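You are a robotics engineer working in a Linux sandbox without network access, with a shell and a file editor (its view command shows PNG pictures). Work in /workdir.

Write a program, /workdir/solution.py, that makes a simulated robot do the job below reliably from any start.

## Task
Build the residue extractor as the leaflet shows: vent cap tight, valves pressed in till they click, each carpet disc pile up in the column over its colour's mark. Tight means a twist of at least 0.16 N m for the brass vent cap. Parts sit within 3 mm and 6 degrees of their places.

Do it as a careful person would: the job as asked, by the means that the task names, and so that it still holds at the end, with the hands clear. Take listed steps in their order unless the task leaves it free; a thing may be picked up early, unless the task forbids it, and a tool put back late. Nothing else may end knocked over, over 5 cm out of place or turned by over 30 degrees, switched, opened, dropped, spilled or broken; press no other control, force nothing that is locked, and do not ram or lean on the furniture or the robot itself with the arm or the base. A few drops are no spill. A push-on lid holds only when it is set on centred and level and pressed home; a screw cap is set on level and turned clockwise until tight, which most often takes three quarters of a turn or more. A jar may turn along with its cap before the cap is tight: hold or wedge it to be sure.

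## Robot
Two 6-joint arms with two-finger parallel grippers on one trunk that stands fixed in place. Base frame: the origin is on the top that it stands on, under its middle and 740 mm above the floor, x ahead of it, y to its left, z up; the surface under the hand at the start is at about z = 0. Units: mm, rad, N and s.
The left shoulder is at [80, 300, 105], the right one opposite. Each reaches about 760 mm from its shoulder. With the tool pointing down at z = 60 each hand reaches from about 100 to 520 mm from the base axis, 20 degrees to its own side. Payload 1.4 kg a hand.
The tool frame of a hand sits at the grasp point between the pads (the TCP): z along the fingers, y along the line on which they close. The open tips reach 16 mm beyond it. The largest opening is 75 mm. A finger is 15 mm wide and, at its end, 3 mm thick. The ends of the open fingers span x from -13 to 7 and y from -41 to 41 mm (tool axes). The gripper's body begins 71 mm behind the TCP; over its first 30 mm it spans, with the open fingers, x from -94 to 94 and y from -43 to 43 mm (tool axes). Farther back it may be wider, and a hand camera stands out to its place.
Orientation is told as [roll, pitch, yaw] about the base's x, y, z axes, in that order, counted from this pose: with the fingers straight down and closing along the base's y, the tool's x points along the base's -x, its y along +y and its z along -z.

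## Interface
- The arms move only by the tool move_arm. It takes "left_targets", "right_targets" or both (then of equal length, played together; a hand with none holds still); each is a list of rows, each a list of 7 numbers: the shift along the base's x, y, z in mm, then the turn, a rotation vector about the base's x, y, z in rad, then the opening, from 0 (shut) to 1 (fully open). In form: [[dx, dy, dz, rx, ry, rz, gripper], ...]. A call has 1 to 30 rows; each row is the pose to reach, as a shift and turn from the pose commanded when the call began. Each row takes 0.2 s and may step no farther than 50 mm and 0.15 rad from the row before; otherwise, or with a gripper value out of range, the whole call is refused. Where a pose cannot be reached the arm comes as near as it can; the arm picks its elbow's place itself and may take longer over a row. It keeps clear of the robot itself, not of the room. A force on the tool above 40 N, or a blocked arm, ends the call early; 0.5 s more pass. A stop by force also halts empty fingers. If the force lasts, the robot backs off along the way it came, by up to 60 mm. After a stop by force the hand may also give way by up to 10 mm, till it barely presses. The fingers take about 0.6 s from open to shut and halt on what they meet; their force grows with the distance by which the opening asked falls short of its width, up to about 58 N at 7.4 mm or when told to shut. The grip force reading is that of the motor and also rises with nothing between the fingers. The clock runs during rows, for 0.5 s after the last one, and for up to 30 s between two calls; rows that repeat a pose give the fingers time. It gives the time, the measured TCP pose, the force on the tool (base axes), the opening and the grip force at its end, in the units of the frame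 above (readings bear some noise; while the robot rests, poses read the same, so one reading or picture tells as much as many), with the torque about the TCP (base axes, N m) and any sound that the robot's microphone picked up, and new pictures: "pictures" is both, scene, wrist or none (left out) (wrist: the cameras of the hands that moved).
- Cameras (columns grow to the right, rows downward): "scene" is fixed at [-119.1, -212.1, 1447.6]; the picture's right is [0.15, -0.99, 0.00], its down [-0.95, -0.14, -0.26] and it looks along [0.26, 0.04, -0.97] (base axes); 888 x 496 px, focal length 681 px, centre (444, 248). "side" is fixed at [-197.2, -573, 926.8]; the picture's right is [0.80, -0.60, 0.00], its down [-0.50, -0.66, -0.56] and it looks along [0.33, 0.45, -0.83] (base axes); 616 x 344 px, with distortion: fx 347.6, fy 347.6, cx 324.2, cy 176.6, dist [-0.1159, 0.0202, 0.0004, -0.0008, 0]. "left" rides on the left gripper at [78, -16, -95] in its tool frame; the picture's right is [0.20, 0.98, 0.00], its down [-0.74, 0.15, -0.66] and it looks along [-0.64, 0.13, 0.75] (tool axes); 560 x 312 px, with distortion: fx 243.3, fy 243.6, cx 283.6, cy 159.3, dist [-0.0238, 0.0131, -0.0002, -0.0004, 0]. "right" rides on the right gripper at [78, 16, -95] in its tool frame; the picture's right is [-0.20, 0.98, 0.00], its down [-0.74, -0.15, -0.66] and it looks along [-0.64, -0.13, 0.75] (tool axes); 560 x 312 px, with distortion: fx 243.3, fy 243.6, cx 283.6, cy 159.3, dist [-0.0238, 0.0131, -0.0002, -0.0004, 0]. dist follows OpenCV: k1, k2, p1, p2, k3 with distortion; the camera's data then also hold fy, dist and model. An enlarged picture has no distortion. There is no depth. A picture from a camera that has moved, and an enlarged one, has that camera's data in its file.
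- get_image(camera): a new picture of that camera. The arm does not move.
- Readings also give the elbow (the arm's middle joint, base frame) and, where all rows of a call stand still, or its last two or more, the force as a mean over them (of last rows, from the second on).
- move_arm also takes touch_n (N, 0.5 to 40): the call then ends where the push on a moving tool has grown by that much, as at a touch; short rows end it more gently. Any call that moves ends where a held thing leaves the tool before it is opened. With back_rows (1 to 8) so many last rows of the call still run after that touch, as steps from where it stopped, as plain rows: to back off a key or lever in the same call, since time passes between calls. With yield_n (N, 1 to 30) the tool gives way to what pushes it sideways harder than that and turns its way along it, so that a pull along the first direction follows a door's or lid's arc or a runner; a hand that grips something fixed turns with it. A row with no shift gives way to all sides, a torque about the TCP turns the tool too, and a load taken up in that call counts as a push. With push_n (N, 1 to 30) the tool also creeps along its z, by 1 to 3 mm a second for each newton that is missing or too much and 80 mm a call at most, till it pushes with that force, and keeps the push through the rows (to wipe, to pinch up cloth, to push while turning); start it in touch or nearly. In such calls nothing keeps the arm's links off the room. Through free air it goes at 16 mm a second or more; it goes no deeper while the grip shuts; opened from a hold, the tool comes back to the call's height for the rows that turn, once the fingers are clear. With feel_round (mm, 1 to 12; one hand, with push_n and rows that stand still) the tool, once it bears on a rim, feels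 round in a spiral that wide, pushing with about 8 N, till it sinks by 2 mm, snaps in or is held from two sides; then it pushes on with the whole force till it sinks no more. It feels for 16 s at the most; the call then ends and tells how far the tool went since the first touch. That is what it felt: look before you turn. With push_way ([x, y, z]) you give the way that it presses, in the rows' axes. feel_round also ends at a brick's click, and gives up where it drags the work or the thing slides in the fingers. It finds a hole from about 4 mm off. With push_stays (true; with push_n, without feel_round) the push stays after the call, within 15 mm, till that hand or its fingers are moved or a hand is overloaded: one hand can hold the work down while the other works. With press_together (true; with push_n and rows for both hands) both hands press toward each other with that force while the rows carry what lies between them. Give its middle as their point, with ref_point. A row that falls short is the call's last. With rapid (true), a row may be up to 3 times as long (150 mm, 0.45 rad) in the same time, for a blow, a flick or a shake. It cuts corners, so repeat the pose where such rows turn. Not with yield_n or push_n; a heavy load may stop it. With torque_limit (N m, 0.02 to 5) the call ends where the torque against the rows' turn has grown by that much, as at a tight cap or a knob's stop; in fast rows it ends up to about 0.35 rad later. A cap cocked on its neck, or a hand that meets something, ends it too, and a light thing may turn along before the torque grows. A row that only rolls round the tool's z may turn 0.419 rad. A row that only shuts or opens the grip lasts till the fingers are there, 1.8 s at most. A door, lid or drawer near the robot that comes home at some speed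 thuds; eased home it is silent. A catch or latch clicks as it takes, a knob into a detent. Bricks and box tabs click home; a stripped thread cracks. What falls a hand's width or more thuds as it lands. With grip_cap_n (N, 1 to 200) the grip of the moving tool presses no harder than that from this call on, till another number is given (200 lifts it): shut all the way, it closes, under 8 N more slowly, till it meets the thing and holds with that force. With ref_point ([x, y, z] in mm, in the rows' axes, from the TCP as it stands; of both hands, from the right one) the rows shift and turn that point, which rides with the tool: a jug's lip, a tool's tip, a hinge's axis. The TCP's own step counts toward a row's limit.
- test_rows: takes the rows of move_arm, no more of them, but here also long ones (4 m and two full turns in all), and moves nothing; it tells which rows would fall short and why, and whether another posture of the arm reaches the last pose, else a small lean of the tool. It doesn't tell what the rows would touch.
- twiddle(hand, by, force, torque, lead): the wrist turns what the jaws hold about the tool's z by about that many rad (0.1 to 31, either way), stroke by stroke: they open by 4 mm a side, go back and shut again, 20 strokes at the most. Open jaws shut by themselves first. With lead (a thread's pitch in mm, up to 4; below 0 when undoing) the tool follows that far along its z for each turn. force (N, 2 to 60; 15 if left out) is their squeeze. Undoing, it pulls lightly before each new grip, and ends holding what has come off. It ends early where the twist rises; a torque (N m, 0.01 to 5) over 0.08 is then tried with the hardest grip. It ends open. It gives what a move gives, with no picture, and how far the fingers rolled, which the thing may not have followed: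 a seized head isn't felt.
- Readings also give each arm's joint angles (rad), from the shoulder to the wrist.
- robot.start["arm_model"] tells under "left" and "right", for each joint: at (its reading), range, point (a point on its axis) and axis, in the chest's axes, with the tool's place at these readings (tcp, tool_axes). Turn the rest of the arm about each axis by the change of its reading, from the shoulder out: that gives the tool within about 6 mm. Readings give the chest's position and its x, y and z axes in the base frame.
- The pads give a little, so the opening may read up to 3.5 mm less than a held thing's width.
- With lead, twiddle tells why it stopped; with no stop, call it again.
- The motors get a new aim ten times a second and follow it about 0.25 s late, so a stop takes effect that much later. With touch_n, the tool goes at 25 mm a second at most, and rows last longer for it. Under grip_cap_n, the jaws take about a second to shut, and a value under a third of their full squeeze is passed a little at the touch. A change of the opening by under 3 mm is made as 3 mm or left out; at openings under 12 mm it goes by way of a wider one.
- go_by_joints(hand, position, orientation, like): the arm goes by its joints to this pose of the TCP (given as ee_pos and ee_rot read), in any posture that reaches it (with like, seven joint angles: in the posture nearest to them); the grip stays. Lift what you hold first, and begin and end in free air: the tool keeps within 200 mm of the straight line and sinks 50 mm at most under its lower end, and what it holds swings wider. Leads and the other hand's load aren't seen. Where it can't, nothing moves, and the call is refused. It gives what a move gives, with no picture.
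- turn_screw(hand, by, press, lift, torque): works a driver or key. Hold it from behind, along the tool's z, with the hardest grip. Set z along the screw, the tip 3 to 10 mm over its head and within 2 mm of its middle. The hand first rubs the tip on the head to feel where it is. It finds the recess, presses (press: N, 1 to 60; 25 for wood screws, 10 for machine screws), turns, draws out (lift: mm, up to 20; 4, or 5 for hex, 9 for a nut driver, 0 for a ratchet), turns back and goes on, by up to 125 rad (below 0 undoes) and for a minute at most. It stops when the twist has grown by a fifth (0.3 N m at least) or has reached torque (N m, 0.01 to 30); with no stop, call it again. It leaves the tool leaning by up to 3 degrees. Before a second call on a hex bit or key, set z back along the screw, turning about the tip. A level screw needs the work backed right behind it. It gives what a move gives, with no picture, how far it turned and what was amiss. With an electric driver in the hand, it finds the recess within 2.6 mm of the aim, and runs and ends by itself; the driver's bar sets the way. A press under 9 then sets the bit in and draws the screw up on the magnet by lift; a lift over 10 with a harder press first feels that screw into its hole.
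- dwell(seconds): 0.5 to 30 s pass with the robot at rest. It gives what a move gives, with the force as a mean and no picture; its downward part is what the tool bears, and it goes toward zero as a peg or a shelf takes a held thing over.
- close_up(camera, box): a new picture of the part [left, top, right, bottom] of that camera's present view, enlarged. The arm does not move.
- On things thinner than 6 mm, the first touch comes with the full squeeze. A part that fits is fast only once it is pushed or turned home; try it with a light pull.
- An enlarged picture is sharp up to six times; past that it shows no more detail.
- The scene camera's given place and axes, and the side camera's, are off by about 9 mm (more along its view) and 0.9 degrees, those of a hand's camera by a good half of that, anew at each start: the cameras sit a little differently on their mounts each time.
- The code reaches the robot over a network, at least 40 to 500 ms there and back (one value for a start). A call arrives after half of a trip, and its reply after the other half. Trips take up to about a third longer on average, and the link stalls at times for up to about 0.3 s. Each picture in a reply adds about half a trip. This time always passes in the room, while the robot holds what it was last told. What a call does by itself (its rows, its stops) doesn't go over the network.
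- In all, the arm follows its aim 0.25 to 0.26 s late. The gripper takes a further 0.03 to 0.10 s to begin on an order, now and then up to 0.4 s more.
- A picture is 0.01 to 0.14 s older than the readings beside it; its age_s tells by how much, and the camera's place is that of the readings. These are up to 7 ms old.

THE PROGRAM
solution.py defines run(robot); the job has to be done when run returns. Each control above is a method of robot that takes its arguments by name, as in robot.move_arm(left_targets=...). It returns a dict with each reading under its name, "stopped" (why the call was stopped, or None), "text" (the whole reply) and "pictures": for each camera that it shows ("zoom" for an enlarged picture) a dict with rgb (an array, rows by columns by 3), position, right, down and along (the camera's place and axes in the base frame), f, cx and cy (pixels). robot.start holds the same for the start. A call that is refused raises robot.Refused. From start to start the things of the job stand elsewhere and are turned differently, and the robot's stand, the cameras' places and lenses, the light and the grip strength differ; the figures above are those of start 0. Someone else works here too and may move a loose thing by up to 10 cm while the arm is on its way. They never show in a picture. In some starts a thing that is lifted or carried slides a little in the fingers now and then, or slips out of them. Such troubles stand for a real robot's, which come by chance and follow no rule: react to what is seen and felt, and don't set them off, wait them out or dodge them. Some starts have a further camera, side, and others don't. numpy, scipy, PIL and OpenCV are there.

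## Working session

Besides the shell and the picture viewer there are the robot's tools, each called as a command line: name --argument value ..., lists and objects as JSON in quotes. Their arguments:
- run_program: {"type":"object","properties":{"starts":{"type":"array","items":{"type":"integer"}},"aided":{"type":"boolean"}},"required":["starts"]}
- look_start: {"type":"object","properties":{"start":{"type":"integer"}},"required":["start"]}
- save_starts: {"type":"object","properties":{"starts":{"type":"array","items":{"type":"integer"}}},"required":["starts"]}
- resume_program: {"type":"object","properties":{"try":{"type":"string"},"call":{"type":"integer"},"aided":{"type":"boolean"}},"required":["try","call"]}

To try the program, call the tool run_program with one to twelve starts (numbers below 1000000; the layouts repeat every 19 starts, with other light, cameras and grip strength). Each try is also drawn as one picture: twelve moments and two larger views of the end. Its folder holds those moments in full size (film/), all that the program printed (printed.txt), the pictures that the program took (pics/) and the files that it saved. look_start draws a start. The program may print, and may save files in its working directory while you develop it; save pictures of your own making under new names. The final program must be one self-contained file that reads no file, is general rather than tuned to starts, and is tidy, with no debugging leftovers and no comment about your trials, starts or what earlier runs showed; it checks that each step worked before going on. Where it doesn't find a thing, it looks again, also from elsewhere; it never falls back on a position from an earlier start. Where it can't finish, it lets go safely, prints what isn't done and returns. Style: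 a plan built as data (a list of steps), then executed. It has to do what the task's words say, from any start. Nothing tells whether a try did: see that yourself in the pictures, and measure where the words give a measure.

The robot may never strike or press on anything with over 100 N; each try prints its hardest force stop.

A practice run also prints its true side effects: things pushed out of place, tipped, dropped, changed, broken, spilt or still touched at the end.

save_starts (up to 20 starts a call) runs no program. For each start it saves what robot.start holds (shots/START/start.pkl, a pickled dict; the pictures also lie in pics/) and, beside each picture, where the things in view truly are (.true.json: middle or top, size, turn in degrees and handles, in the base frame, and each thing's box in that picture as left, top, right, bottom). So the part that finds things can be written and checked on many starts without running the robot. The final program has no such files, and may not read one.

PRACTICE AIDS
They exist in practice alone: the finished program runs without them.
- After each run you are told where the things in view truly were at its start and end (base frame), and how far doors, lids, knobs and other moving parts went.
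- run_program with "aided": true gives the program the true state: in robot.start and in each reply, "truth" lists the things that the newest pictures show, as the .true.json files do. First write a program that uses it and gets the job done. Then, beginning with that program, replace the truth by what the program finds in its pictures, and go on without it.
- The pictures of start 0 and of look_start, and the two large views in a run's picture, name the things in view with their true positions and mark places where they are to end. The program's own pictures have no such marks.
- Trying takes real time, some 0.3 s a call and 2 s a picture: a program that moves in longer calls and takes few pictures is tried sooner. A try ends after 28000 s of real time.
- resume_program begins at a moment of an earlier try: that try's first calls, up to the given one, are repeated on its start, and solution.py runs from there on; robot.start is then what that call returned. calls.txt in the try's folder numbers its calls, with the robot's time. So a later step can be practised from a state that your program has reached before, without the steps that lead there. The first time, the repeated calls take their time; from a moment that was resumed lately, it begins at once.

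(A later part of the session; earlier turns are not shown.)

```bash
cd /workdir/src; cat p2_shapes.py p5_body.py
```

```text
# ------------------------------------------------------------------ shapes

FACES = 18
EDGE_STEP = 0.4


def carry_balls(pose, balls):
    return np.c_[carry(pose, balls[:, :3]), balls[:, 3]]


class Solids:
    """Convex solids, each as its faces' planes and a ball around it."""

    def __init__(self, planes, balls, opaque):
        self.planes, self.balls, self.opaque = planes, balls, opaque

    @staticmethod
    def hull(corners, opaque=True):
        corners = np.asarray(corners, float)
        normals = np.unique(ConvexHull(corners).equations[:, :3].round(4) + 0.0, axis=0)
        bevels = [unit(a + b) for a, b in itertools.combinations(normals, 2) if abs(a @ b) < 0.8]
        normals = np.vstack([normals, *bevels])[:FACES]
        planes = np.c_[normals, -(corners @ normals.T).max(0)]
        middle = (corners.min(0) + corners.max(0)) / 2
        ball = np.r_[middle, norm(corners - middle, axis=1).max()]
        return Solids(np.resize(planes, (1, FACES, 4)), ball[None], np.array([opaque]))

    @staticmethod
    def join(groups):
        empty = Solids(np.zeros((0, FACES, 4)), np.zeros((0, 4)), np.zeros(0, bool))
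        fields = [(g.planes, g.balls, g.opaque) for g in [empty, *groups]]
        return Solids(*map(np.concatenate, zip(*fields)))

    def pick(self, mask):
        return Solids(self.planes[mask], self.balls[mask], self.opaque[mask])

    def moved(self, pose):
        return Solids(self.planes @ inverse(pose), carry_balls(pose, self.balls), self.opaque)

    def grown(self, by):
        return Solids(self.planes - [0, 0, 0, by], self.balls + [0, 0, 0, by], self.opaque)

    def heights(self, points):
        """The height of each point over each face: faces x solids x points."""
        planes = self.planes.transpose(1, 0, 2).reshape(-1, 4).astype(np.float32)
        heights = planes[:, :3] @ points.T.astype(np.float32) + planes[:, 3:]
        return heights.reshape(FACES, -1, len(points))

    def clearance(self, balls, limit=40.0):
        """The least distance from a cluster of balls to the solids, up to a limit."""
        low = (balls[:, :3] - balls[:, 3:]).min(0)
        high = (balls[:, :3] + balls[:, 3:]).max(0)
        centres = self.balls[:, :3]
        near = norm(centres - np.clip(centres, low, high), axis=1) < self.balls[:, 3] + limit
        if not near.any():
            return limit
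        return min(limit, float((self.pick(near).heights(balls[:, :3]).max(0) - balls[:, 3]).min()))

    def hide(self, points, eye):
        """Which of the points the opaque solids hide from the eye."""
        if not len(points):
            return np.zeros(0, bool)
        middle = points.mean(0)
        reach, sight = norm(points - middle, axis=1).max(), eye - middle
        along = np.clip((self.balls[:, :3] - middle) @ sight / (sight @ sight), 0, 1)
        apart = norm(self.balls[:, :3] - middle - along[:, None] * sight, axis=1)
        near = self.pick(self.opaque & (apart < self.balls[:, 3] + reach * (1 - along)))
        if not len(near.balls):
            return np.zeros(len(points), bool)
        start = near.heights(points)
        fall = start - near.heights(eye[None]) + np.float32(1e-7)
        crossing = start / fall
        enter = np.where(fall > 0, crossing, 0).max(0)
        leave = np.where(fall < 0, crossing, 1).min(0)
        return (np.maximum(enter, 0) < np.minimum(leave, 1)).any(0)


NOTHING = Solids.join([])


class Shape:
    """A rigid thing: the edges and colours that show in pictures, and its solid bulk.
    Its outline is smooth only at scales coarser than its roughness."""

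    def __init__(self, roughness=0.0):
        self.roughness = roughness
        self.curves, self.flanks, self.pieces, self.patches = [], [], [], []

    def line(self, *corners):
        for start, end in zip(corners, corners[1:]):
            points = spaced(start, end, EDGE_STEP)
            way = np.broadcast_to(unit(np.subtract(end, start)), points.shape)
            self.curves.append(np.c_[points - way * EDGE_STEP / 2, way])
        return self

    def rectangle(self, xs, ys, z):
        return self.line(*[(xs[i], ys[j], z) for i, j in ((0, 0), (1, 0), (1, 1), (0, 1), (0, 0))])

    def rings(self, *rings, at=(0, 0)):
        for radius, z in rings:
            angle = np.arange(0, 2 * np.pi, EDGE_STEP / radius)
            cos, sin, zero = np.cos(angle), np.sin(angle), 0 * angle
            self.curves.append(np.c_[at[0] + radius * cos, at[1] + radius * sin, z + zero,
                                     -sin, cos, zero])
        return self

    def bulk(self, corners, opaque=True):
        self.pieces.append(Solids.hull(corners, opaque))
        return self

    def box(self, xs, ys, zs, opaque=True):
        return self.bulk(list(itertools.product(xs, ys, zs)), opaque)

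    def frame_of_box(self, xs, ys, zs):
        for x, y in itertools.product(xs, ys):
            self.line((x, y, zs[0]), (x, y, zs[1]))
        return self.rectangle(xs, ys, zs[0]).rectangle(xs, ys, zs[1])

    def block(self, xs, ys, zs):
        return self.frame_of_box(xs, ys, zs).box(xs, ys, zs)

    def turned(self, *profile, at=(0, 0), opaque=True):
        """A body of revolution about z; the profile lists (radius, z) upwards."""
        angle = np.arange(16) * np.pi / 8
        for low, high in zip(profile, profile[1:]):
            if high[1] > low[1]:
                self.flanks.append((*at, *low, *high))
                self.bulk([(at[0] + r * math.cos(a), at[1] + r * math.sin(a), z)
                           for r, z in (low, high) for a in angle], opaque)
        return self

    def round_patch(self, tints, *rings, facing=0):
        """A coloured band of rings (radius, z) that faces up (1), down (-1) or outward."""
        ways = [np.array([math.cos(a), math.sin(a), 0]) for a in np.arange(0, 2 * np.pi, 0.25)]
        spots = [np.r_[way * r + UP * z, UP * facing if facing else way] for r, z in rings for way in ways]
        self.patches.append((np.array(spots), tints))
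        return self

    def flat_patch(self, tints, xs, ys, z, plane=np.eye(4)):
        points = carry(plane, [(x, y, z) for x in np.linspace(*xs, 7) for y in np.linspace(*ys, 5)])
        self.patches.append((np.c_[points, np.tile(plane[:3, 2], (len(points), 1))], tints))
        return self

    @cached_property
    def solids(self):
        return Solids.join(self.pieces)

    @cached_property
    def wires(self):
        return np.vstack(self.curves)

    @cached_property
    def balls(self):
        """Points spread over the outside, for keeping clear when it is carried."""
        points = np.vstack([self.edges(np.array(eye), 2.0)[0] for eye in ((1e4, 0, 0), (0, 1e4, 0))])
        cells = np.unique(np.floor(points / (3 + self.radius / 12)), axis=0, return_index=True)[1]
        return np.c_[points[cells], np.full(len(cells), 0.5)]

    @cached_property
    def middle(self):
        return (self.wires[:, :3].min(0) + self.wires[:, :3].max(0)) / 2

    @cached_property
    def radius(self):
        return norm(self.wires[:, :3] - self.middle, axis=1).max()

    def edges(self, eye, step):
        """Points and directions of the wires and of the outline as seen from the eye."""
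        found = [self.wires[::max(1, round(step / EDGE_STEP))]]
        for x, y, r0, z0, r1, z1 in self.flanks:
            reach = r0 + (r1 - r0) * (eye[2] - z0) / (z1 - z0)
            cos = reach / (math.hypot(eye[0] - x, eye[1] - y) + 1e-9)
            if abs(cos) > 0.98:
                continue
            count = max(2, round((z1 - z0) / max(step, EDGE_STEP)))
            along = (np.arange(count)[:, None] + 0.5) / count
            for sign in (-1, 1):
                angle = math.atan2(eye[1] - y, eye[0] - x) + sign * math.acos(cos)
                out = np.array([math.cos(angle), math.sin(angle), 0])
                way = out * (r1 - r0) + UP * (z1 - z0)
                points = (x, y, z0) + out * r0 + along * way
                found.append(np.c_[points, np.broadcast_to(unit(way), points.shape)])
        found = np.vstack(found)
        return found[:, :3], found[:, 3:]


class Group:
    """Several things taken as one rigid shape, in the frame of the first."""

    radius, roughness = 200.0, 0.0

    def __init__(self, things):
        self.members = [(thing.shape, inverse(things[0].pose) @ thing.pose) for thing in things]
        self.solids = Solids.join([shape.solids.moved(pose) for shape, pose in self.members])
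        self.middle = np.mean([carry(pose, shape.middle) for shape, pose in self.members], axis=0)

    def edges(self, eye, step):
        found = [(pose, *shape.edges(carry(inverse(pose), eye), step)) for shape, pose in self.members]
        return (np.vstack([carry(pose, points) for pose, points, _ in found]),
                np.vstack([ways @ pose[:3, :3].T for pose, _, ways in found]))
# ------------------------------------------------------- the robot's own body

FULL_OPENING = 75.0
FINGER_TIP, FINGER_FRONT = 15.5, 7.0


def finger_back(z):
    return np.interp(z, (-60, -50, -40, -20, 0, FINGER_TIP), (-96, -90, -66, -42, -20, -6))


def finger_thickness(z):
    return np.interp(z, (-60, -42, -12, FINGER_TIP), (27, 20, 7.7, 2.8))


@lru_cache(maxsize=64)
def finger_shape(opening):
    """The fingers as the hand's own camera sees them, in the tool frame."""
    tip, outer, knee = (5.8, 0.1, 14.3), (6.5, 2.8, 14.9), (6.6, 7.7, -13.4)
    heel, waist = (-6.4, 0.1, 14), [(6.6, 1.4, -13.4), (-29.2, 0.7, -13.4), (-29.2, 5, -13.4)]
    root = list(itertools.product((7, -70), (3, 28), (-62,)))
    shape = Shape().box((-98, 12), (-43, 43), (-86, -61))
    for sign in (-1, 1):
        def placed(*corners):
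            return (np.array(corners) + [0, opening / 2, 0]) * [1, sign, 1]
        shape.line(*placed((6.9, 19.7, -43), knee, outer, tip, heel, (-36.3, 0.8, -22)))
        shape.bulk(placed(tip, outer, knee, heel, (-6.4, 2.8, 14), *waist))
        shape.bulk(placed(knee, *waist, *root))
    return shape


@lru_cache(maxsize=64)
def finger_balls(opening):
    balls = []
    for z in (14, 11, 7.5, 3.5, -1, -6, -12, -19, -28, -38, -50):
        radius = finger_thickness(z) / 2
        back, front = finger_back(z) + radius, FINGER_FRONT - radius
        for x in (back, *spaced([back], [front], 2 * radius + 1)[:, 0]):
            balls += [(x, sign * (opening / 2 + radius), z, radius) for sign in (-1, 1)]
    return np.array(balls)


@lru_cache(maxsize=2)
def palm_balls(side):
    rail = [(x, y, -73, 16) for x in (-85, -64, -43, -22, -1) for y in (-31, -10, 10, 31)]
    motor = [(-44, 0, -105, 34), (-44, 0, -135, 34), (-86, 0, -98, 18), (-44, 0, -166, 40)]
    stalk = [(x, -side * x / 5, -121, 14) for x in (-5, 15, 35, 55)]
    return np.array(rail + motor + stalk + [(84, -17 * side, -108, 22)], float)


def link_balls(frames):
    """Balls along the upper arm (first five) and the forearm."""
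    upper = [(0, 0, z, 42) for z in np.linspace(50, 264, 5)]
    fore = [(-60, 0, z, 38) for z in np.linspace(30, 245, 6)]
    return np.vstack([carry_balls(frames[1], np.array(upper)), carry_balls(frames[2], np.array(fore))])


def arm_balls(side, joints, opening):
    frames = joint_frames(side, joints)
    hand = np.vstack([palm_balls(side), finger_balls(round(opening))[-24:]])
    return np.vstack([link_balls(frames), carry_balls(frames[-1], hand)])


def ball_gap(one, other):
    apart = norm(one[:, None, :3] - other[:, :3], axis=2)
    return float((apart - one[:, 3:] - other[:, 3]).min())


def ball_solids(balls):
    """Solids that enclose the balls."""
    planes = np.repeat(Shape().box((-1, 1), (-1, 1), (-1, 1)).solids.planes, len(balls), axis=0)
    planes[..., 3] = -np.einsum("nfi,ni->nf", planes[..., :3], balls[:, :3]) - balls[:, 3:]
    return Solids(planes, balls * [1, 1, 1, 1.25], np.ones(len(balls), bool))


def stand_shape():
    """The camera post and the turrets of the arms."""
    shape = Shape().turned((47, 0), (47, 22), (30, 22), (30, 350), (30, 500), (30, 900))
    for side in SIDES.values():
        x, y, _ = arm_root(side)
        shape.turned((38, 0), (38, 50), (58, 60), (58, 145), at=(x, y))
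    return shape


STAND = stand_shape().solids
```

```bash
cd /workdir/src; cat p4_vision.py
```

```text
# ------------------------------------------------------- fitting to pictures

def camera_pose(picture):
    left, _, right = np.linalg.svd(np.c_[picture["right"], picture["down"], picture["along"]])
    return frame(picture["position"], left @ right)


class View:
    """An undistorted picture, and the node of the camera that took it."""

    def __init__(self, picture, camera):
        self.camera, self.focal = camera, float(picture["f"])
        self.centre = np.array([picture["cx"], picture["cy"]]) - 0.5
        image = np.ascontiguousarray(picture["rgb"][:, :, :3])
        self.size = np.array(image.shape[1::-1])
        if "dist" in picture:
            ideal = np.array([[self.focal, 0, self.centre[0]], [0, self.focal, self.centre[1]], [0, 0, 1]])
            real = ideal.copy()
            real[1, 1] = picture["fy"]
            maps = cv2.initUndistortRectifyMap(real, np.array(picture["dist"]), None, ideal,
                                               image.shape[1::-1], cv2.CV_32FC1)
            image = cv2.remap(image, *maps, cv2.INTER_CUBIC, borderMode=cv2.BORDER_REPLICATE)
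        self.image = image
        self.smooth = cv2.GaussianBlur(image.astype(np.float32), (0, 0), 0.8)
        self.levels = {}

    @property
    def eye(self):
        return self.camera.pose[:3, 3]

    def project(self, points):
        """Pixels and depths of points."""
        local = carry(inverse(self.camera.pose), points)
        return local[..., :2] / np.maximum(local[..., 2:], 5) * self.focal + self.centre, local[..., 2]

    def rays(self, pixels):
        flat = (np.asarray(pixels, float) - self.centre) / self.focal
        return np.concatenate([flat, np.ones_like(flat[..., :1])], -1) @ self.camera.pose[:3, :3].T

    def inside(self, pixels, border=3):
        return ((pixels > border) & (pixels < self.size - 1 - border)).all(-1)

    def scale(self, point):
        """Pixels per mm at a point."""
        return self.focal / max(60.0, float(self.project(point)[1]))

    def level(self, shrink):
        """The picture shrunk by a whole factor: colours, edge directions, noise."""
        if shrink not in self.levels:
            small = self.smooth
            if shrink > 1:
                width, height = self.size // shrink
                small = cv2.resize(small[:height * shrink, :width * shrink], (width, height),
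                                   interpolation=cv2.INTER_AREA)
                small = cv2.GaussianBlur(small, (0, 0), 0.6)
            gx, gy = (cv2.Sobel(small, -1, *order, scale=1 / 8) for order in ((1, 0), (0, 1)))
            xx, yy, xy = (cv2.transform(g, np.full((1, 3), 1 / 3)) for g in (gx * gx, gy * gy, gx * gy))
            noise = 0.6 + 1.6 * math.sqrt(np.percentile((xx + yy)[::4, ::4], 40))
            ways = np.dstack([xx - yy, 2 * xy]) / (xx + yy + noise ** 2)[..., None]
            self.levels[shrink] = small, cv2.GaussianBlur(ways, (0, 0), 0.8), noise
        return self.levels[shrink]

    def edge_peaks(self, pixels, normals, reach, shrink):
        """Offsets and weights of the edges met along each normal."""
        image, ways, noise = self.level(shrink)
        half = math.ceil(reach / shrink) + 2
        steps = np.arange(-half, half + 1)
        places = ((pixels + 0.5) / shrink - 0.5)[:, None] + normals[:, None] * steps[:, None]
        along = normals[:, None, ::-1] * [-1.3, 1.3]
        profile = sum(sample(image, places + side * along) for side in (-1, 0, 1)) / 3
        slope = np.sqrt(((profile[:, 2:] - profile[:, :-2]) ** 2).mean(2)) / 2
        before, peak, after = slope[:, :-2], slope[:, 1:-1], slope[:, 2:]
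        way = sample(ways, places[:, 2:-2])
        agreement = (way * doubled(normals)[:, None]).sum(2) / (norm(way, axis=2) + 1e-6)
        weights = ((peak >= before) & (peak > after)) * peak ** 2 / (peak ** 2 + noise ** 2)
        weights *= np.clip(2 * agreement - 1, 0, 1) * (0.8 + 0.12 * np.log1p(peak))
        fraction = np.clip(0.5 * (before - after) / (before - 2 * peak + after - 1e-6), -0.5, 0.5)
        return (steps[2:-2] + fraction) * shrink, weights


def sample(image, pixels):
    return cv2.remap(image, pixels.astype(np.float32), None, cv2.INTER_LINEAR,
                     borderMode=cv2.BORDER_REPLICATE)


def doubled(normals):
    """Directions with their angle doubled, so that opposite ones are equal."""
    x, y = normals[..., 0], normals[..., 1]
    return np.stack([x * x - y * y, 2 * x * y], -1).astype(np.float32)


def shift_scores(ways, pixels, normals, reach):
    """How well the edges agree with the picture at each shift up to the reach."""
    side, corners = 2 * reach + 1, np.round(pixels).astype(int) - reach
    scores = np.zeros((side, side), np.float32)
    if len(pixels):
        low = corners.min(0)
        size = (corners.max(0) - low + side).tolist()
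        window = cv2.warpAffine(ways, np.c_[np.eye(2), -low], size, flags=cv2.INTER_NEAREST)
        first, second = cv2.split(window)
        for (x, y), (a, b) in zip((corners - low).tolist(), (doubled(normals) / len(pixels)).tolist()):
            scores += a * first[y:y + side, x:x + side] + b * second[y:y + side, x:x + side]
    return scores


def peaks(scores, count, apart):
    """The highest local maxima of a map as (value, column, row)."""
    top = cv2.dilate(scores, np.ones((2 * apart + 1,) * 2, np.uint8))
    rows, columns = np.nonzero((scores >= top) & (scores > 0))
    order = np.argsort(-scores[rows, columns])[:count]
    return [(float(scores[rows[i], columns[i]]), columns[i], rows[i]) for i in order]


class Trace:
    """The edges of a shape that a view can see, as points with image normals."""

    def __init__(self, view, shape, pose, blockers, spacing=4.0, most=360, cropped=True):
        self.view, self.pivot = view, carry(pose, shape.middle)
        step = spacing / view.scale(self.pivot)
        points, ways = shape.edges(carry(inverse(pose), view.eye), step)
        points, ways = carry(pose, points), ways @ pose[:3, :3].T
        pixels, depths = view.project(points)
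        run = view.project(points + 0.1 * ways)[0] - pixels
        length = norm(run, axis=1)
        framed = view.inside(pixels) if cropped else True
        seen = np.flatnonzero(framed & (depths > 20) & (length * depths > 0.03 * view.focal))
        seen = seen[::1 + len(seen) // (2 * most)]
        seen = seen[~shape.solids.moved(pose).grown(-0.3).hide(points[seen], view.eye)]
        bare = len(seen)
        seen = seen[~blockers.hide(points[seen], view.eye)]
        self.open_share = len(seen) / max(bare, 1)
        self.points, self.pixels = points[seen], pixels[seen]
        self.normals = run[seen, ::-1] * [1, -1] / length[seen, None]

    def __len__(self):
        return len(self.points)

    def motion(self):
        """Pixel motion of each point with a twist about the pivot (n x 2 x 6)."""
        camera = self.view.camera.pose
        local = carry(inverse(camera), self.points)
        slant = local[:, :2, None] / local[:, 2:, None]
        shift = (camera[:3, :2].T - slant * camera[:3, 2]) * self.view.focal / local[:, 2:, None]
        return np.concatenate([shift, np.cross((self.points - self.pivot)[:, None], shift)], 2)


@dataclass
class Fit:
    """A fitted pose, the information behind it, the mm to a pixel (grain), and the share of
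    its edges that were found: of all (support), and in the least found direction (weakest)."""
    pose: np.ndarray
    support: float = 0.0
    count: int = 0
    twist: np.ndarray = None
    information: np.ndarray = None
    pull: np.ndarray = None
    surprise: float = 0.0
    weakest: float = 0.0
    grain: float = 1.0

    @property
    def merit(self):
        return (2 * self.support + self.weakest) / 3 - 0.004 * self.surprise


def rough_twists(trace, prior, count, coarse):
    """Likely starts for a fit, and their blur: a search within the prior."""
    motion = trace.motion()
    centroid = motion.mean(0)
    spread = centroid @ prior @ centroid.T + np.eye(2) * 1e-3
    extent = float(norm(trace.pixels.std(0)))
    reach = 3.2 * math.sqrt(np.linalg.eigvalsh(spread)[1])
    shrink = max(coarse, min(4, round(min(extent / 22, reach / 6))))
    gain = prior @ centroid.T @ np.linalg.inv(spread)
    values, vectors = np.linalg.eigh(prior - gain @ centroid @ prior)
    rest = vectors * np.sqrt(np.maximum(values, 0))
    _, sizes, modes = np.linalg.svd(np.einsum("ni,nij->nj", trace.normals, motion) @ rest, False)
    grids = []
    for size, most in zip(sizes / math.sqrt(len(trace)), (4, 1)):
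        steps = min(most, int(2.2 * size / (1.8 * shrink) + 0.4))
        grids.append(np.arange(-steps, steps + 1) * 2.2 / (steps + 0.5))
    reach = int(np.clip(reach / shrink + 1, 2, 70))
    shifts = np.moveaxis(np.mgrid[-reach:reach + 1, -reach:reach + 1][::-1], 0, -1) * shrink
    cost = np.einsum("...i,ij,...j", shifts, np.linalg.inv(spread + np.eye(2) * shrink ** 2), shifts)
    some, found = slice(None, None, 1 + len(trace) // 110), []
    for mix in itertools.product(*grids):
        twist = rest @ (modes[:2].T @ mix)
        pixels = (trace.pixels[some] + motion[some] @ twist + 0.5) / shrink - 0.5
        scores = shift_scores(trace.view.level(shrink)[1], pixels, trace.normals[some], reach)
        scores *= np.exp(-0.012 * (cost + np.dot(mix, mix))).astype(np.float32)
        found += [(value, shifts[y, x], twist + gain @ shifts[y, x]) for value, x, y in peaks(scores, count, 2)]
    chosen = []
    for value, shift, twist in sorted(found, key=lambda item: -item[0]):
        if all(norm(shift - other) > 2.5 * shrink and value > 0.7 * best for best, other, _ in chosen):
            chosen.append((value, shift, twist))
    return [twist for _, _, twist in chosen[:count]] or [np.zeros(6)], 2.4 * shrink


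def refine(view, shape, start, prior, blockers, twist, blur, coarse):
    """Draws the model's edges onto those of the picture, coarse to fine."""
    pivot, stiffness = carry(start, shape.middle), np.linalg.inv(prior)
    finest = max(0.9 * coarse, 0.22 * view.scale(pivot))
    blur = max(blur, 1.5 * finest)
    for width in [*np.geomspace(blur, finest, 1 + math.ceil(math.log(blur / finest) / 0.45)), finest]:
        trace = Trace(view, shape, nudged(start, twist, pivot), blockers)
        if len(trace) < 12:
            return Fit(start)
        slopes = np.einsum("ni,nij->nj", trace.normals, trace.motion())
        offsets, weights = view.edge_peaks(trace.pixels, trace.normals, 2.5 * width, max(coarse, int(width / 2.2)))
        change = np.zeros(6)
        for _ in range(3):
            at = slopes @ change
            match = weights * np.exp(-0.5 * ((offsets - at[:, None]) / width) ** 2)
            target = (match ** 3 * offsets).sum(1) / ((match ** 3).sum(1) + 1e-12)
            trust = np.minimum(match.max(1), 1)
            weighted = slopes.T * trust / (1.5 * width) ** 2
            information, pull = weighted @ slopes, weighted @ (target - at)
            step = np.linalg.solve(information + stiffness, pull - stiffness @ (twist + change))
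            change, pull = change + step, pull - information @ step
        twist = twist + change
    shares = eigh(trace.normals.T * trust @ trace.normals, trace.normals.T @ trace.normals + np.eye(2))[0]
    return Fit(nudged(start, twist, pivot), float(trust.mean()), len(trace), twist, information,
               pull, float(twist @ stiffness @ twist), float(shares[0]), 1 / view.scale(pivot))


def fit_shape(view, shape, start, prior, blockers, tries=3):
    """The best fit of a shape near a starting pose with the given covariance."""
    trace = Trace(view, shape, start, blockers)
    if len(trace) < 12:
        return Fit(start)
    prior = prior + np.diag([1e-3] * 3 + [1e-7] * 3)
    coarse = max(1, round(shape.roughness * view.scale(trace.pivot)))
    twists, blur = rough_twists(trace, prior, tries, coarse)
    return max((refine(view, shape, start, prior, blockers, twist, blur, coarse) for twist in twists),
               key=lambda fit: fit.merit)


# ------------------------------------------------------------ Kalman filter

class Filter:
    """The joint covariance of the errors of all nodes."""

    def __init__(self):
        self.covariance, self.nodes = np.zeros((0, 0)), []

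    def enrol(self, node, count):
        size = len(self.covariance)
        self.covariance = np.pad(self.covariance, (0, count))
        self.nodes.append(node)
        return slice(size, size + count)

    def fade(self, slot, sigmas, keep=0.0):
        """Keeps a share of what is known of some errors and renews the rest."""
        keep = np.broadcast_to(keep, len(sigmas))
        self.covariance[slot] *= keep[:, None]
        self.covariance[:, slot] *= keep
        self.covariance[slot, slot] += np.diag(np.square(sigmas) * (1 - keep ** 2))

    def loosen(self, slot, sigmas):
        self.covariance[slot, slot] += np.diag(np.square(sigmas))

    def relation(self, node, camera, pivot):
        """How a node moves against a camera with the errors, and that covariance."""
        slopes = node.twists(pivot) - camera.twists(pivot)
        return slopes, slopes @ self.covariance @ slopes.T

    def absorb(self, node, camera, shape, fit, slack=1.0):
        """Takes in a fit that began at the node's present pose; with slack it counts for less."""
        start, eye = node.pose, camera.pose
        pivot = carry(start, shape.middle)
        slopes, prior = self.relation(node, camera, pivot)
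        sight = pivot - eye[:3, 3]
        floor = np.diag([1.0] * 3 + [(1.7 / shape.radius) ** 2] * 3)
        floor[:3, :3] += np.outer(sight, sight) * (0.5 / shape.radius) ** 2
        floor *= (0.11 ** 2 + (0.6 * fit.grain) ** 2) * slack ** 2
        soften = np.linalg.inv(np.eye(6) + fit.information @ floor)
        information = soften @ fit.information
        gain = self.covariance @ slopes.T @ np.linalg.inv(np.eye(6) + information @ prior)
        errors = gain @ soften @ (fit.information @ fit.twist + fit.pull)
        self.correct(errors)
        reached = twist_between(start, eye @ inverse(camera.pose) @ node.pose, pivot)
        self.correct(gain @ information @ (slopes @ errors - reached))
        self.covariance -= gain @ information @ slopes @ self.covariance
        self.covariance = (self.covariance + self.covariance.T) / 2

    def correct(self, errors):
        for node in self.nodes:
            node.correct(errors[node.slot])


class Node:
    """An uncertain pose, given relative to a parent node or to the base frame."""

    def __init__(self, estimator, pose, sigmas, parent=None, middle=(0, 0, 0)):
        self.estimator, self.middle = estimator, middle
        self.slot = estimator.enrol(self, 6)
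        self.put(pose, sigmas, parent)

    def put(self, pose, sigmas, parent=None):
        """Starts afresh from a pose; the sigmas are along the parent's axes."""
        self.parent, self.sigmas = parent, sigmas
        self.local = inverse(parent.pose) @ pose if parent else pose
        self.estimator.fade(self.slot, sigmas)

    @property
    def pose(self):
        return self.parent.pose @ self.local if self.parent else self.local

    @property
    def centre(self):
        return carry(self.pose, self.middle)

    def twists(self, point):
        if self.parent:
            slopes, axes = self.parent.twists(point), self.parent.pose[:3, :3]
        else:
            slopes, axes = np.zeros((6, len(self.estimator.covariance))), np.eye(3)
        slopes[:, self.slot] = np.block([[axes, cross_matrix(self.centre - point) @ axes],
                                         [np.zeros((3, 3)), axes]])
        return slopes

    def correct(self, twist):
        self.local = nudged(self.local, twist, carry(self.local, self.middle))


class Wrist:
    """The tool of an arm: its joint readings plus a model of their errors.

    The error of a joint is a sum of five terms: an offset, two that vary with
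    the angle, the backlash, and a remainder that is forgotten as the arm moves.
    """

    USUAL = np.array([0.0, 0.4, 1.5, 1.0, 0.0, 0.0])
    SIGMAS = np.radians(np.outer([1.4, 1.3, 0.7, 0.05, 0.16], np.ones(6))).ravel()
    BACKLASH = math.radians(0.12)

    def __init__(self, estimator, side, joints):
        self.estimator, self.side, self.joints = estimator, side, joints
        self.play, self.weights = np.zeros(6), np.outer([0, 0, 0, -self.BACKLASH, 0], np.ones(6))
        self.slot = estimator.enrol(self, 30)
        estimator.fade(self.slot, self.SIGMAS)
        self.correct(np.zeros(30))

    def terms(self, joints):
        away = joints - self.USUAL
        return np.array([np.ones(6), np.sin(away), 1 - np.cos(away), self.play, np.ones(6)])

    def error_at(self, joints):
        return (self.weights * self.terms(joints)).sum(0)

    def reading_for(self, angles):
        return angles - self.error_at(angles - self.error_at(angles))

    def read(self, joints):
        moved = joints - self.joints
        moved[np.abs(moved) < 0.0004] = 0
        keep = np.ones((5, 6))
        keep[4] = np.exp(-np.sqrt(np.abs(moved) / 0.15 + np.abs(moved).sum() / 3))
        self.estimator.fade(self.slot, self.SIGMAS, keep.ravel())
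        self.joints, self.play = joints, np.clip(self.play + moved / self.BACKLASH / 2, -1, 1)
        self.correct((self.weights * (keep - 1)).ravel())

    def loosen(self):
        self.estimator.loosen(self.slot, self.SIGMAS * np.repeat([0, 0, 0, 0, 1.5], 6))

    def twists(self, point):
        slopes = np.zeros((6, len(self.estimator.covariance)))
        twists = joint_twists(self.side, self.angles, point)
        slopes[:, self.slot] = np.tile(twists, 5) * self.terms(self.joints).ravel()
        return slopes

    def correct(self, errors):
        self.weights = self.weights + errors.reshape(5, 6)
        self.angles = self.joints + self.error_at(self.joints)
        self.pose = tool_pose(self.side, self.angles)
```

```bash
cd /workdir/src; cat p7_hand.py p8_planner.py p9_cell.py
```

```text
# ------------------------------------------------------------ driving an arm

WEIGHTS = {"rack": 0.8, "lid": 1.6, "cap": 0.4}


class Trouble(Exception):
    """A step that did not go as it should."""


class Hand:
    """One arm with its gripper and camera.

    The joints stick and trail their aim. So the aim leads each joint by its
    friction band while it moves, and returns to the band's middle at rest.
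    """

    BAND = np.array([0.009, 0.018, 0.019, 0.02, 0.019, 0.014])
    RESPONSE = np.array([0.38, 0.55, 0.55, 0.33, 0.33, 0.38])
    STIFFNESS = np.array([80.0, 80.0, 80.0, 10.0, 10.0, 10.0]) * 1000

    def __init__(self, cell, name):
        self.cell, self.name, self.side = cell, name, SIDES[name]
        start = cell.robot.start
        self.wrist = Wrist(cell.filter, self.side, self.read_joints(start))
        self.camera = Node(cell.filter, camera_pose(start["pictures"][name]),
                           [4.5] * 3 + [0.005] * 3, self.wrist, (0, 0, 0))
        self.lens = View(start["pictures"][name], self.camera)
        self.leads = np.array([-self.BAND, self.BAND])
        self.aim, self.squeeze = None, None
        self.load, self.load_width = None, 0.0
        self.read(start)
        self.grip = self.opening

    def read_joints(self, reply):
        """Joint angles, from their coarse readings sharpened by the tool's pose."""
        a, b, _, c, d, e, f = reply[self.name + "_joint angles"]
        joints = np.array([-self.side * a, b, c, d, -self.side * (e - np.pi / 2), -self.side * f])
        axes = Rotation.from_euler("xyz", reply[self.name + "_ee_rot"]).as_matrix() @ FINGERS_DOWN
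        told, pose = frame(reply[self.name + "_ee_pos"], axes), tool_pose(self.side, joints)
        weights = np.repeat([0.006, 1.0], 3)
        slopes = joint_twists(self.side, joints, pose[:3, 3]) * weights[:, None]
        miss = twist_between(pose, told, pose[:3, 3]) * weights
        return joints + np.linalg.solve(slopes.T @ slopes + np.eye(6), slopes.T @ miss)

    def read(self, reply):
        self.wrist.read(self.read_joints(reply))
        self.opening = float(reply[self.name + "_opening"])

    @property
    def pose(self):
        return self.wrist.pose

    @property
    def joints(self):
        return self.wrist.angles

    @property
    def fingers(self):
        return finger_shape(round(max(self.opening, self.load_width), 1)).solids.moved(self.pose).grown(0.7)

    @property
    def solids(self):
        balls = [link_balls(joint_frames(self.side, self.joints)), carry_balls(self.pose, palm_balls(self.side))]
        return Solids.join([self.fingers, ball_solids(np.vstack(balls))])

    @property
    def sag(self):
        return self.sag_at(self.joints)

    def sag_at(self, joints):
        if not self.load:
            return np.zeros(6)
        return self.bias(joints, UP * WEIGHTS.get(self.load.kind, 0.1), carry(self.load.local, self.load.middle))

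    @property
    def rest_aim(self):
        return self.wrist.joints + self.leads.mean(0) + self.sag

    def take_aim(self):
        """Tells the arm to stay where it is, after which its aim is known."""
        self.aim = self.rest_aim
        pose = tool_pose(self.side, self.aim)
        angles = Rotation.from_matrix(pose[:3, :3] @ FINGERS_DOWN).as_euler("xyz")
        self.cell.call("go_by_joints", hand=self.name, position=pose[:3, 3].tolist(),
                       orientation=angles.tolist())

    def send(self, aims, **options):
        """Runs through the joint aims, a row each, split where a row is too long."""
        if self.aim is None:
            self.take_aim()
        stops, last = [], tool_pose(self.side, self.aim)
        for start, end in zip([self.aim, *aims], aims):
            for count in itertools.count(1):
                part = [start + (end - start) * (i + 1) / count for i in range(count)]
                poses = [tool_pose(self.side, aim) for aim in part]
                steps = np.array([twist_between(a, b, a[:3, 3]) for a, b in zip([last, *poses], poses)])
                if norm(steps[:, :3], axis=1).max() < 48 and norm(steps[:, 3:], axis=1).max() < 0.145:
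                    break
            stops, last = stops + list(zip(part, poses)), poses[-1]
        if self.squeeze:
            options["grip_cap_n"] = self.squeeze
        for first in range(0, len(stops), 30):
            batch, origin = stops[first:first + 30], tool_pose(self.side, self.aim)
            rows = [[*twist_between(origin, pose, origin[:3, 3]).tolist(), min(1.0, self.grip / FULL_OPENING)]
                    for _, pose in batch]
            reply = self.cell.call("move_arm", **{self.name + "_targets": rows}, **options)
            self.aim = batch[-1][0]
            if reply["stopped"]:
                self.aim = self.wrist.joints
                raise Trouble(f"the {self.name} arm was stopped: {reply['stopped']}")
        return reply

    def bias(self, joints, force, point=(0, 0, 0)):
        """The shift of the aim that makes a point in the tool frame push with a force."""
        place = carry(tool_pose(self.side, joints), point)
        return joint_twists(self.side, joints, place)[:3].T @ force / self.STIFFNESS

    def glide(self, path, hold=3, free=True, force=None, point=(0, 0, 0), relax=True):
        """Follows true joint angles and comes to rest at the last of them."""
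        path = [self.wrist.reading_for(joints) for joints in path]
        aims, way, last = [], np.zeros(6), self.wrist.joints
        for joints in path:
            moving = np.abs(joints - last) > 0.0008
            way, last = np.where(moving, np.sign(joints - last), way), np.where(moving, joints, last)
            aims.append(joints + self.leads.mean(0) + way * (self.leads[1] - self.leads[0]) / 2)
        aims += [aims[-1]] * (hold - 1) + [path[-1] + self.leads.mean(0)] * relax
        if force is not None:
            aims = [aim + self.bias(aim, force, point) for aim in aims]
        reply = self.send([aim + self.sag_at(aim) for aim in aims])
        if free and hold >= 3:
            self.learn(way, 0.45 * np.clip(path[-1] - self.wrist.joints, -0.012, 0.012))
        return reply

    def line(self, *targets, step=8.0):
        """Joint angles along straight lines through tool poses."""
        poses = []
        for start, end in zip([self.pose, *targets], targets):
            twists = spaced(np.zeros(6), twist_between(start, end, start[:3, 3]), [step] * 3 + [step / 120] * 3)
            poses += [nudged(start, twist, start[:3, 3]) for twist in twists]
        path = solve_joints(self.side, np.array(poses))
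        if joint_room(path).min() < 0:
            raise Trouble(f"the {self.name} arm cannot keep to a straight line")
        return path

    def pulse(self, change):
        """A brief tug that moves stuck joints by a small, bounded amount."""
        way, before = np.sign(change), self.wrist.joints
        tug = np.where(way > 0, self.leads[1], self.leads[0]) + way * 0.003 + change / self.RESPONSE
        self.send([np.where(way != 0, before + self.sag + tug, self.rest_aim), self.rest_aim + change])
        short = (change - (self.wrist.joints - before)) / self.RESPONSE
        self.learn(way, 0.7 * np.clip(short, -0.016, 0.016))

    def learn(self, way, shift):
        """Shifts the edges of the friction bands that the joints just ran on."""
        self.leads += shift * np.array([way < 0, way > 0]) + 0.4 * shift * np.array([way > 0, way < 0])
        middle, half = self.leads.mean(0), (self.leads[1] - self.leads[0]) / 2
        self.leads = np.clip(middle, -0.04, 0.04) + np.outer([-1, 1], np.clip(half, 0.6 * self.BAND, 1.7 * self.BAND))

    def small_step(self, point, twist, scales):
        """The joint change for a small twist about a point. It moves as few joints
        as it can, since each one that comes unstuck lands a little off."""
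        slopes = scales @ joint_twists(self.side, self.joints, point)
        wanted, best = scales @ twist, (math.inf, None)
        for used in map(np.array, itertools.product((0, 1), repeat=6)):
            part = slopes * used
            change = np.linalg.solve(part.T @ part + np.eye(6) * 100, part.T @ wanted)
            cost = np.sum((part @ change - wanted) ** 2) + np.sum((part * (0.0007 + 0.2 * np.abs(change))) ** 2)
            best = min(best, (cost + 100 * change @ change, change), key=lambda item: item[0])
        return best[1]

    def steer(self, miss, scales, tries=7):
        """Nudges the arm till the scaled twist that miss() gives is within one.
        Tells whether it had to move at all."""
        for attempt in range(tries):
            point, twist = miss()
            if np.abs(scales @ twist).max() < 1:
                return attempt > 0
            change = self.small_step(point, twist, scales)
            if np.abs(change).max() > 0.016:
                self.glide([self.joints + change])
            elif change.any():
                self.pulse(change)
        return True

    def set_fingers(self, opening, squeeze=None):
        self.grip, self.squeeze = opening, squeeze or self.squeeze
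        if self.aim is None:
            self.take_aim()
        return self.send([self.aim] * 2)
# ---------------------------------------------------------------- planning

class Room:
    """A convex outline on the table, within which there is known to be no wall."""

    def __init__(self):
        self.corners, self.walls = np.zeros((0, 2)), None

    def widen(self, places, radius=0.0):
        ways = np.array([(math.cos(angle), math.sin(angle)) for angle in np.arange(16) * np.pi / 8])
        rims = np.asarray(places)[:, None, :2] + np.reshape(radius, (-1, 1, 1)) * ways
        hull = ConvexHull(np.vstack([self.corners, *rims]))
        self.corners, self.walls = hull.points[hull.vertices], hull.equations

    def clearance(self, balls):
        return 25.0 - (balls[:, :2] @ self.walls[:, :2].T + self.walls[:, 2] + balls[:, 3:]).max()


class Space:
    """What one arm has to keep clear of, with the other arm as it stands or in given postures."""

    def __init__(self, cell, hand, without=(), ceiling=0.0, postures=()):
        self.side, self.ground, self.room = hand.side, ceiling, cell.room
        self.solids = Solids.join([STAND] + [thing.solids for thing in cell.things
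                                             if thing not in without and thing is not hand.load])
        other = cell.other(hand)
        self.other = np.vstack([arm_balls(other.side, joints, other.opening) for joints in postures or [other.joints]])

    def clearance(self, joints, opening, load=None, limit=25.0, floor=True):
        """Room around the arm, with a load given as balls in the tool frame."""
        frames = joint_frames(self.side, joints)
        fingers = carry_balls(frames[-1], finger_balls(round(opening)))
        palm, links = carry_balls(frames[-1], palm_balls(self.side)), link_balls(frames)
        groups = [fingers, palm, links[4:]] + ([] if load is None else [carry_balls(frames[-1], load)])
        room = min(limit, ball_gap(np.vstack([palm[::3], links[3:]]), self.other) - 25,
                   ball_gap(palm, links[:5]), self.room.clearance(np.vstack(groups)))
        for balls in groups:
            if floor or balls is palm:
                room = min(room, (balls[:, 2] - balls[:, 3]).min() - self.ground)
            if room > 0:
                room = self.solids.clearance(balls, room)
        return room

    def route(self, start, goal, opening, load=None):
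        """Joint waypoints from start to goal, well clear of everything, or None."""
        if joint_room(goal) < 0:
            return None
        ends = [(tool_pose(self.side, joints)[:3, 3], self.clearance(joints, opening, load))
                for joints in (start, goal)]

        @lru_cache(maxsize=None)
        def is_clear(a, b, margin):
            for joints in spaced(a, b, (0.03, 0.035, 0.04, 0.06, 0.08, 0.15)):
                place = tool_pose(self.side, joints)[:3, 3]
                need = min(margin, *(room - 2 + 0.15 * norm(place - end) for end, room in ends))
                if joint_room(joints) < 0 or self.clearance(joints, opening, load, margin) < need:
                    return False
            return True

        def raised(joints):
            yield joints
            for lift in (0.12, 0.25, 0.45, 0.7):
                yield joints - np.eye(6)[1] * lift
                yield np.clip(joints + lift * np.array([0, -1.2, 0.5, 0.2, 0, 0]), JOINT_LOW + 0.1, JOINT_HIGH - 0.1)

        routes = [[start, a, b, goal] for a in raised(start) for b in raised(goal)]
        routes += [[start, a, np.r_[a[0], FOLDED[1:]], np.r_[b[0], FOLDED[1:]], b, goal]
                   for _, a, b, _ in routes]
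        routes.sort(key=lambda way: norm(np.diff(way, axis=0) * [1, 1, 1, 0.6, 0.6, 0.4], axis=1).sum())
        for margin in (24.0, 10.0):
            for way in routes:
                legs = [(tuple(a), tuple(b)) for a, b in zip(way, way[1:]) if norm(b - a) > 1e-6]
                if all(is_clear(a, b, margin) for a, b in sorted(legs, key=lambda leg: math.dist(*leg))):
                    return [np.array(b) for _, b in legs]
        return None


FOLDED = np.array([0.0, -0.55, 2.15, 0.9, 0.0, 0.0])
PARKED, PARTS_HEIGHT = 0.6, 75.0


def posture_cost(joints):
    room = joint_room(joints)
    cost = (8 * np.maximum(0, 0.3 - room) ** 2 + 0.25 * joints[..., 4] ** 2 + 0.06 * joints[..., 5] ** 2
            + 2 * np.maximum(0, 0.9 - joints[..., 2]) ** 2)
    return np.where(room > 0.08, cost, math.inf)


VIEWPOINTS = np.array([
    turn(2, bearing) @ turn(1, math.radians(dip)) @ turn(0, roll) @ frame((-distance, 0, 0))
    @ frame(axes=[[0, 0, 1], [-1, 0, 0], [0, -1, 0]]) @ turn(0, -0.22)
    for bearing in np.arange(0, 6.28, 0.35) for dip in (23, 35, 48, 61, 74, 87)
    for roll in np.arange(0, 6.28, 0.524) for distance in (250, 320, 400, 500)])


def vantages(hand, point):
    """Joint angles from which a hand's camera sees a point past the fingers, its places, and costs."""
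    tools = shifted(VIEWPOINTS, point) @ inverse(hand.camera.local)
    joints, sights = solve_joints(hand.side, tools), VIEWPOINTS[:, :3, 3]
    costs = posture_cost(joints) + 0.15 * np.abs(joints - hand.joints).max(1) + norm(sights, axis=1) / 400
    costs[tools[:, 2, 3] < PARTS_HEIGHT + 40] = math.inf
    return joints, point + sights, np.nan_to_num(costs, nan=math.inf, posinf=math.inf)


def from_above(joints, ways):
    """A preference for vantages that look down steeply."""
    return 4 * np.maximum(0, 0.86 - ways[:, 2])
# -------------------------------------------------------------- the work cell

LEAST_MERIT = {"vial": 0.33, "base": 0.36, "plate": 0.36, "strip": 0.45}
DOUBT = np.array([4.0, 4.0, 4.0, 0.04, 0.04, 0.04])


class Thing(Node):
    """A part or a fixture on the table, and the directions from which it has been seen."""

    def __init__(self, estimator, kind, pose, sigmas):
        self.kind, self.sights, self.misses, self.pile = kind, [], 0, None
        super().__init__(estimator, pose, sigmas, None, self.shape.middle)

    @property
    def shape(self):
        return SHAPES[self.kind]

    @property
    def solids(self):
        return self.shape.solids.moved(self.pose)

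    @property
    def points(self):
        return carry(self.pose, self.shape.balls[:, :3])

    @property
    def small(self):
        return self.kind in RESTING_TILTS

    @property
    def held(self):
        return isinstance(self.parent, Wrist)

    @property
    def confirmed(self):
        """Whether it was put where it is, or has been seen from two sides, once from near by."""
        return bool(self.parent) or any(angle_between(a, b) > 0.3 and min(norm(a), norm(b)) < 560
                                        for a, b in itertools.combinations(self.sights, 2))


class Cell:
    """The robot, its cameras and what is known of the things around it."""

    def __init__(self, robot):
        self.robot, self.filter, self.room, self.sounds = robot, Filter(), Room(), ""
        self.things = [Thing(self.filter, "foot", frame(arm_root(side) * [1, 1, 0]), [0.6] * 3 + [0.003] * 3)
                       for side in SIDES.values()]
        self.hands = [Hand(self, name) for name in SIDES]
        self.lenses = {hand.name: hand.lens for hand in self.hands}
        self.fixed = [name for name in ("scene", "side") if name in robot.start["pictures"]]
        for name in self.fixed:
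            picture = robot.start["pictures"][name]
            self.lenses[name] = View(picture, Node(self.filter, camera_pose(picture), [7, 7, 10] + [0.012] * 3))
        for lens in self.lenses.values():
            lens.camera.white = table_white(lens, self.blockers(lens))
        for hand in self.hands:
            balls = np.vstack([arm_balls(hand.side, hand.joints, hand.opening), np.r_[arm_root(hand.side), 200]])
            self.room.widen(balls, balls[:, 3])

    def other(self, hand):
        return self.hands[1 - self.hands.index(hand)]

    def all_of(self, *kinds):
        return [thing for thing in self.things if thing.kind in kinds]

    def call(self, name, **arguments):
        try:
            reply = getattr(self.robot, name)(**arguments)
        except self.robot.Refused as refusal:
            raise Trouble(f"{name} was refused: {refusal}") from None
        self.sounds += "".join(line for line in reply["text"].splitlines() if line.startswith("heard"))
        for hand in self.hands:
            if hand.name + "_ee_pos" in reply:
                hand.read(reply)
        return reply

    def picture(self, name, box=None):
        if box is None:
            return View(self.call("get_image", camera=name)["pictures"][name], self.lenses[name].camera)
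        reply = self.call("close_up", camera=name, box=[float(edge) for edge in box])
        return View(reply["pictures"]["zoom"], self.lenses[name].camera)

    def zoom(self, name, points, margin=0.0):
        """A picture enlarged to hold the points and a margin (mm) around them."""
        lens = self.lenses[name]
        pixels = np.clip(lens.project(points)[0], 0, lens.size)
        pad = margin * lens.scale(np.mean(points, 0))
        share = np.clip(((np.ptp(pixels, axis=0) + 2 * pad) / lens.size).max(), 0.18, 1)
        half = lens.size * share / 2
        middle = np.clip((pixels.min(0) + pixels.max(0)) / 2, half, lens.size - half)
        box = np.clip(np.r_[middle - half, middle + half], 0, np.tile(lens.size, 2))
        return self.picture(name, box if share < 0.85 else None)

    def blockers(self, view, but=(), slack=0.0):
        """The solids that may stand between a camera and some things."""
        groups = [STAND.pick(STAND.heights(view.eye[None]).max(0)[:, 0] > 100).grown(slack / 2)]
        groups += [thing.solids.grown(0.3) for thing in self.things if thing not in but]
        for hand in self.hands:
            if hand.camera is view.camera:
                groups += [hand.fingers, ball_solids(link_balls(joint_frames(hand.side, hand.joints))[:8])]
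            else:
                groups.append(hand.solids.grown(slack))
        return Solids.join(groups)

    def share_in_sight(self, view, thing):
        """How much of a thing's outline a view has in sight."""
        whole = Trace(view, thing.shape, thing.pose, NOTHING, 2.0, 100, cropped=False)
        seen = view.inside(whole.pixels) & ~self.blockers(view, [thing]).hide(whole.points, view.eye)
        return seen.sum() / max(len(whole), 20)

    def fit(self, view, thing, doubt=0.0):
        prior = self.filter.relation(thing, view.camera, thing.centre)[1] + np.diag(np.square(doubt * DOUBT))
        return fit_shape(view, thing.shape, thing.pose, prior, self.blockers(view, [thing]))

    def observe(self, view, thing, least=0.0):
        """Fits a thing in a view. A convincing fit goes into the filter, and its merit is returned.
        If a wider search does clearly better, the filter was too sure of itself."""
        near, wide = self.fit(view, thing), self.fit(view, thing, 1.0)
        fit = wide if wide.merit > max(near.merit + 0.07, 0.44) else near
        if fit.merit < max(least, LEAST_MERIT.get(thing.kind, 0.4)) or fit.count < 25 or fit.surprise > 45:
            return 0.0
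        if fit is wide:
            self.filter.loosen(thing.slot, np.minimum(thing.sigmas, DOUBT))
            if view.camera.parent:
                view.camera.parent.loosen()
        self.filter.absorb(thing, view.camera, thing.shape, fit)
        thing.sights = thing.sights[-12:] + [view.eye - thing.centre]
        return fit.merit

    def take_bearings(self, view):
        """Corrects a camera by the large things in its view: all at once, then the clearest first."""
        shares = {thing: self.share_in_sight(view, thing) for thing in self.things
                  if not thing.small and not thing.held}
        order = sorted((thing for thing in shares if shares[thing] > 0.3),
                       key=lambda thing: (thing.kind in ("foot", "strip", "leaflet"), -shares[thing]))
        if len(order) > 1:
            group, anchor = Group(order), order[0]
            prior = self.filter.relation(anchor, view.camera, carry(anchor.pose, group.middle))[1]
            if np.trace(prior[:3, :3]) > 16:
                fit = fit_shape(view, group, anchor.pose, 1.5 * prior, self.blockers(view, order), 5)
                if fit.merit > 0.25 and fit.count > 50:
                    self.filter.absorb(anchor, view.camera, group, fit, 3.0)
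        return [thing for thing in order if self.observe(view, thing)]

    def find_fingers(self, hand, view):
        """Corrects the mount of a hand's camera by where it sees the fingers."""
        shape = finger_shape(round(hand.opening, 1))
        prior = self.filter.relation(hand.wrist, hand.camera, carry(hand.pose, shape.middle))[1]
        fit = fit_shape(view, shape, hand.pose, prior, NOTHING)
        if fit.support > 0.6:
            self.filter.absorb(hand.wrist, hand.camera, shape, fit)

    def travel(self, hand, goal, opening=None, ceiling=0.0):
        """Takes the arm through free air to the given joint angles."""
        load = hand.load and carry_balls(hand.load.local, hand.load.shape.balls)
        width = hand.opening if hand.load else max(hand.opening, opening or 0)
        way = Space(self, hand, ceiling=ceiling).route(hand.joints, goal, width, load)
        if way is None:
            raise Trouble(f"no free path for the {hand.name} arm")
        if opening is not None:
            hand.grip = opening
        path = [hand.joints]
        for joints in way:
            path += list(spaced(path[-1], joints, 0.11))
            path.insert(-1, joints + 0.25 * (path[-2] - joints))
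        hand.glide(path[1:] or [goal])

    def parking(self, hand, swivel=PARKED):
        """The folded posture that is turned outward as far as asked, or as the walls allow."""
        for angle in np.arange(swivel, -0.6, -0.1):
            joints = np.r_[hand.side * angle, FOLDED[1:]]
            if self.room.clearance(arm_balls(hand.side, joints, FULL_OPENING)) > 25:
                break
        return joints

    def park(self, hand, swivel=PARKED):
        goal = self.parking(hand, swivel)
        if np.abs(hand.joints - goal).max() > 0.11:
            self.travel(hand, goal, ceiling=PARTS_HEIGHT)

    def face(self, hand, targets, preference=from_above, postures=()):
        """Takes a hand to where its camera sees most of some points, and tells whether it could."""
        space, point = Space(self, hand, ceiling=PARTS_HEIGHT, postures=postures), targets.mean(0)
        screens = Solids.join([STAND, self.other(hand).solids] + [thing.solids for thing in self.things if not thing.small])
        joints, eyes, costs = vantages(hand, point)
        costs = costs + preference(joints, (eyes - point) / norm(eyes - point, axis=1, keepdims=True))
        found = []
        for index in np.argsort(costs)[:400]:
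            if costs[index] == math.inf or len(found) > 2 and costs[index] > sorted(found)[2][0]:
                break
            hidden = screens.hide(targets + unit(eyes[index] - point) * 3, eyes[index]).mean()
            if hidden < 0.7 and space.clearance(joints[index], FULL_OPENING) > 20:
                found.append((costs[index] + 3 * hidden, index))
        for _, index in sorted(found)[:3]:
            if Space(self, hand, ceiling=PARTS_HEIGHT).route(hand.joints, joints[index], FULL_OPENING):
                self.travel(hand, joints[index], FULL_OPENING, PARTS_HEIGHT)
                return True
        return False
```

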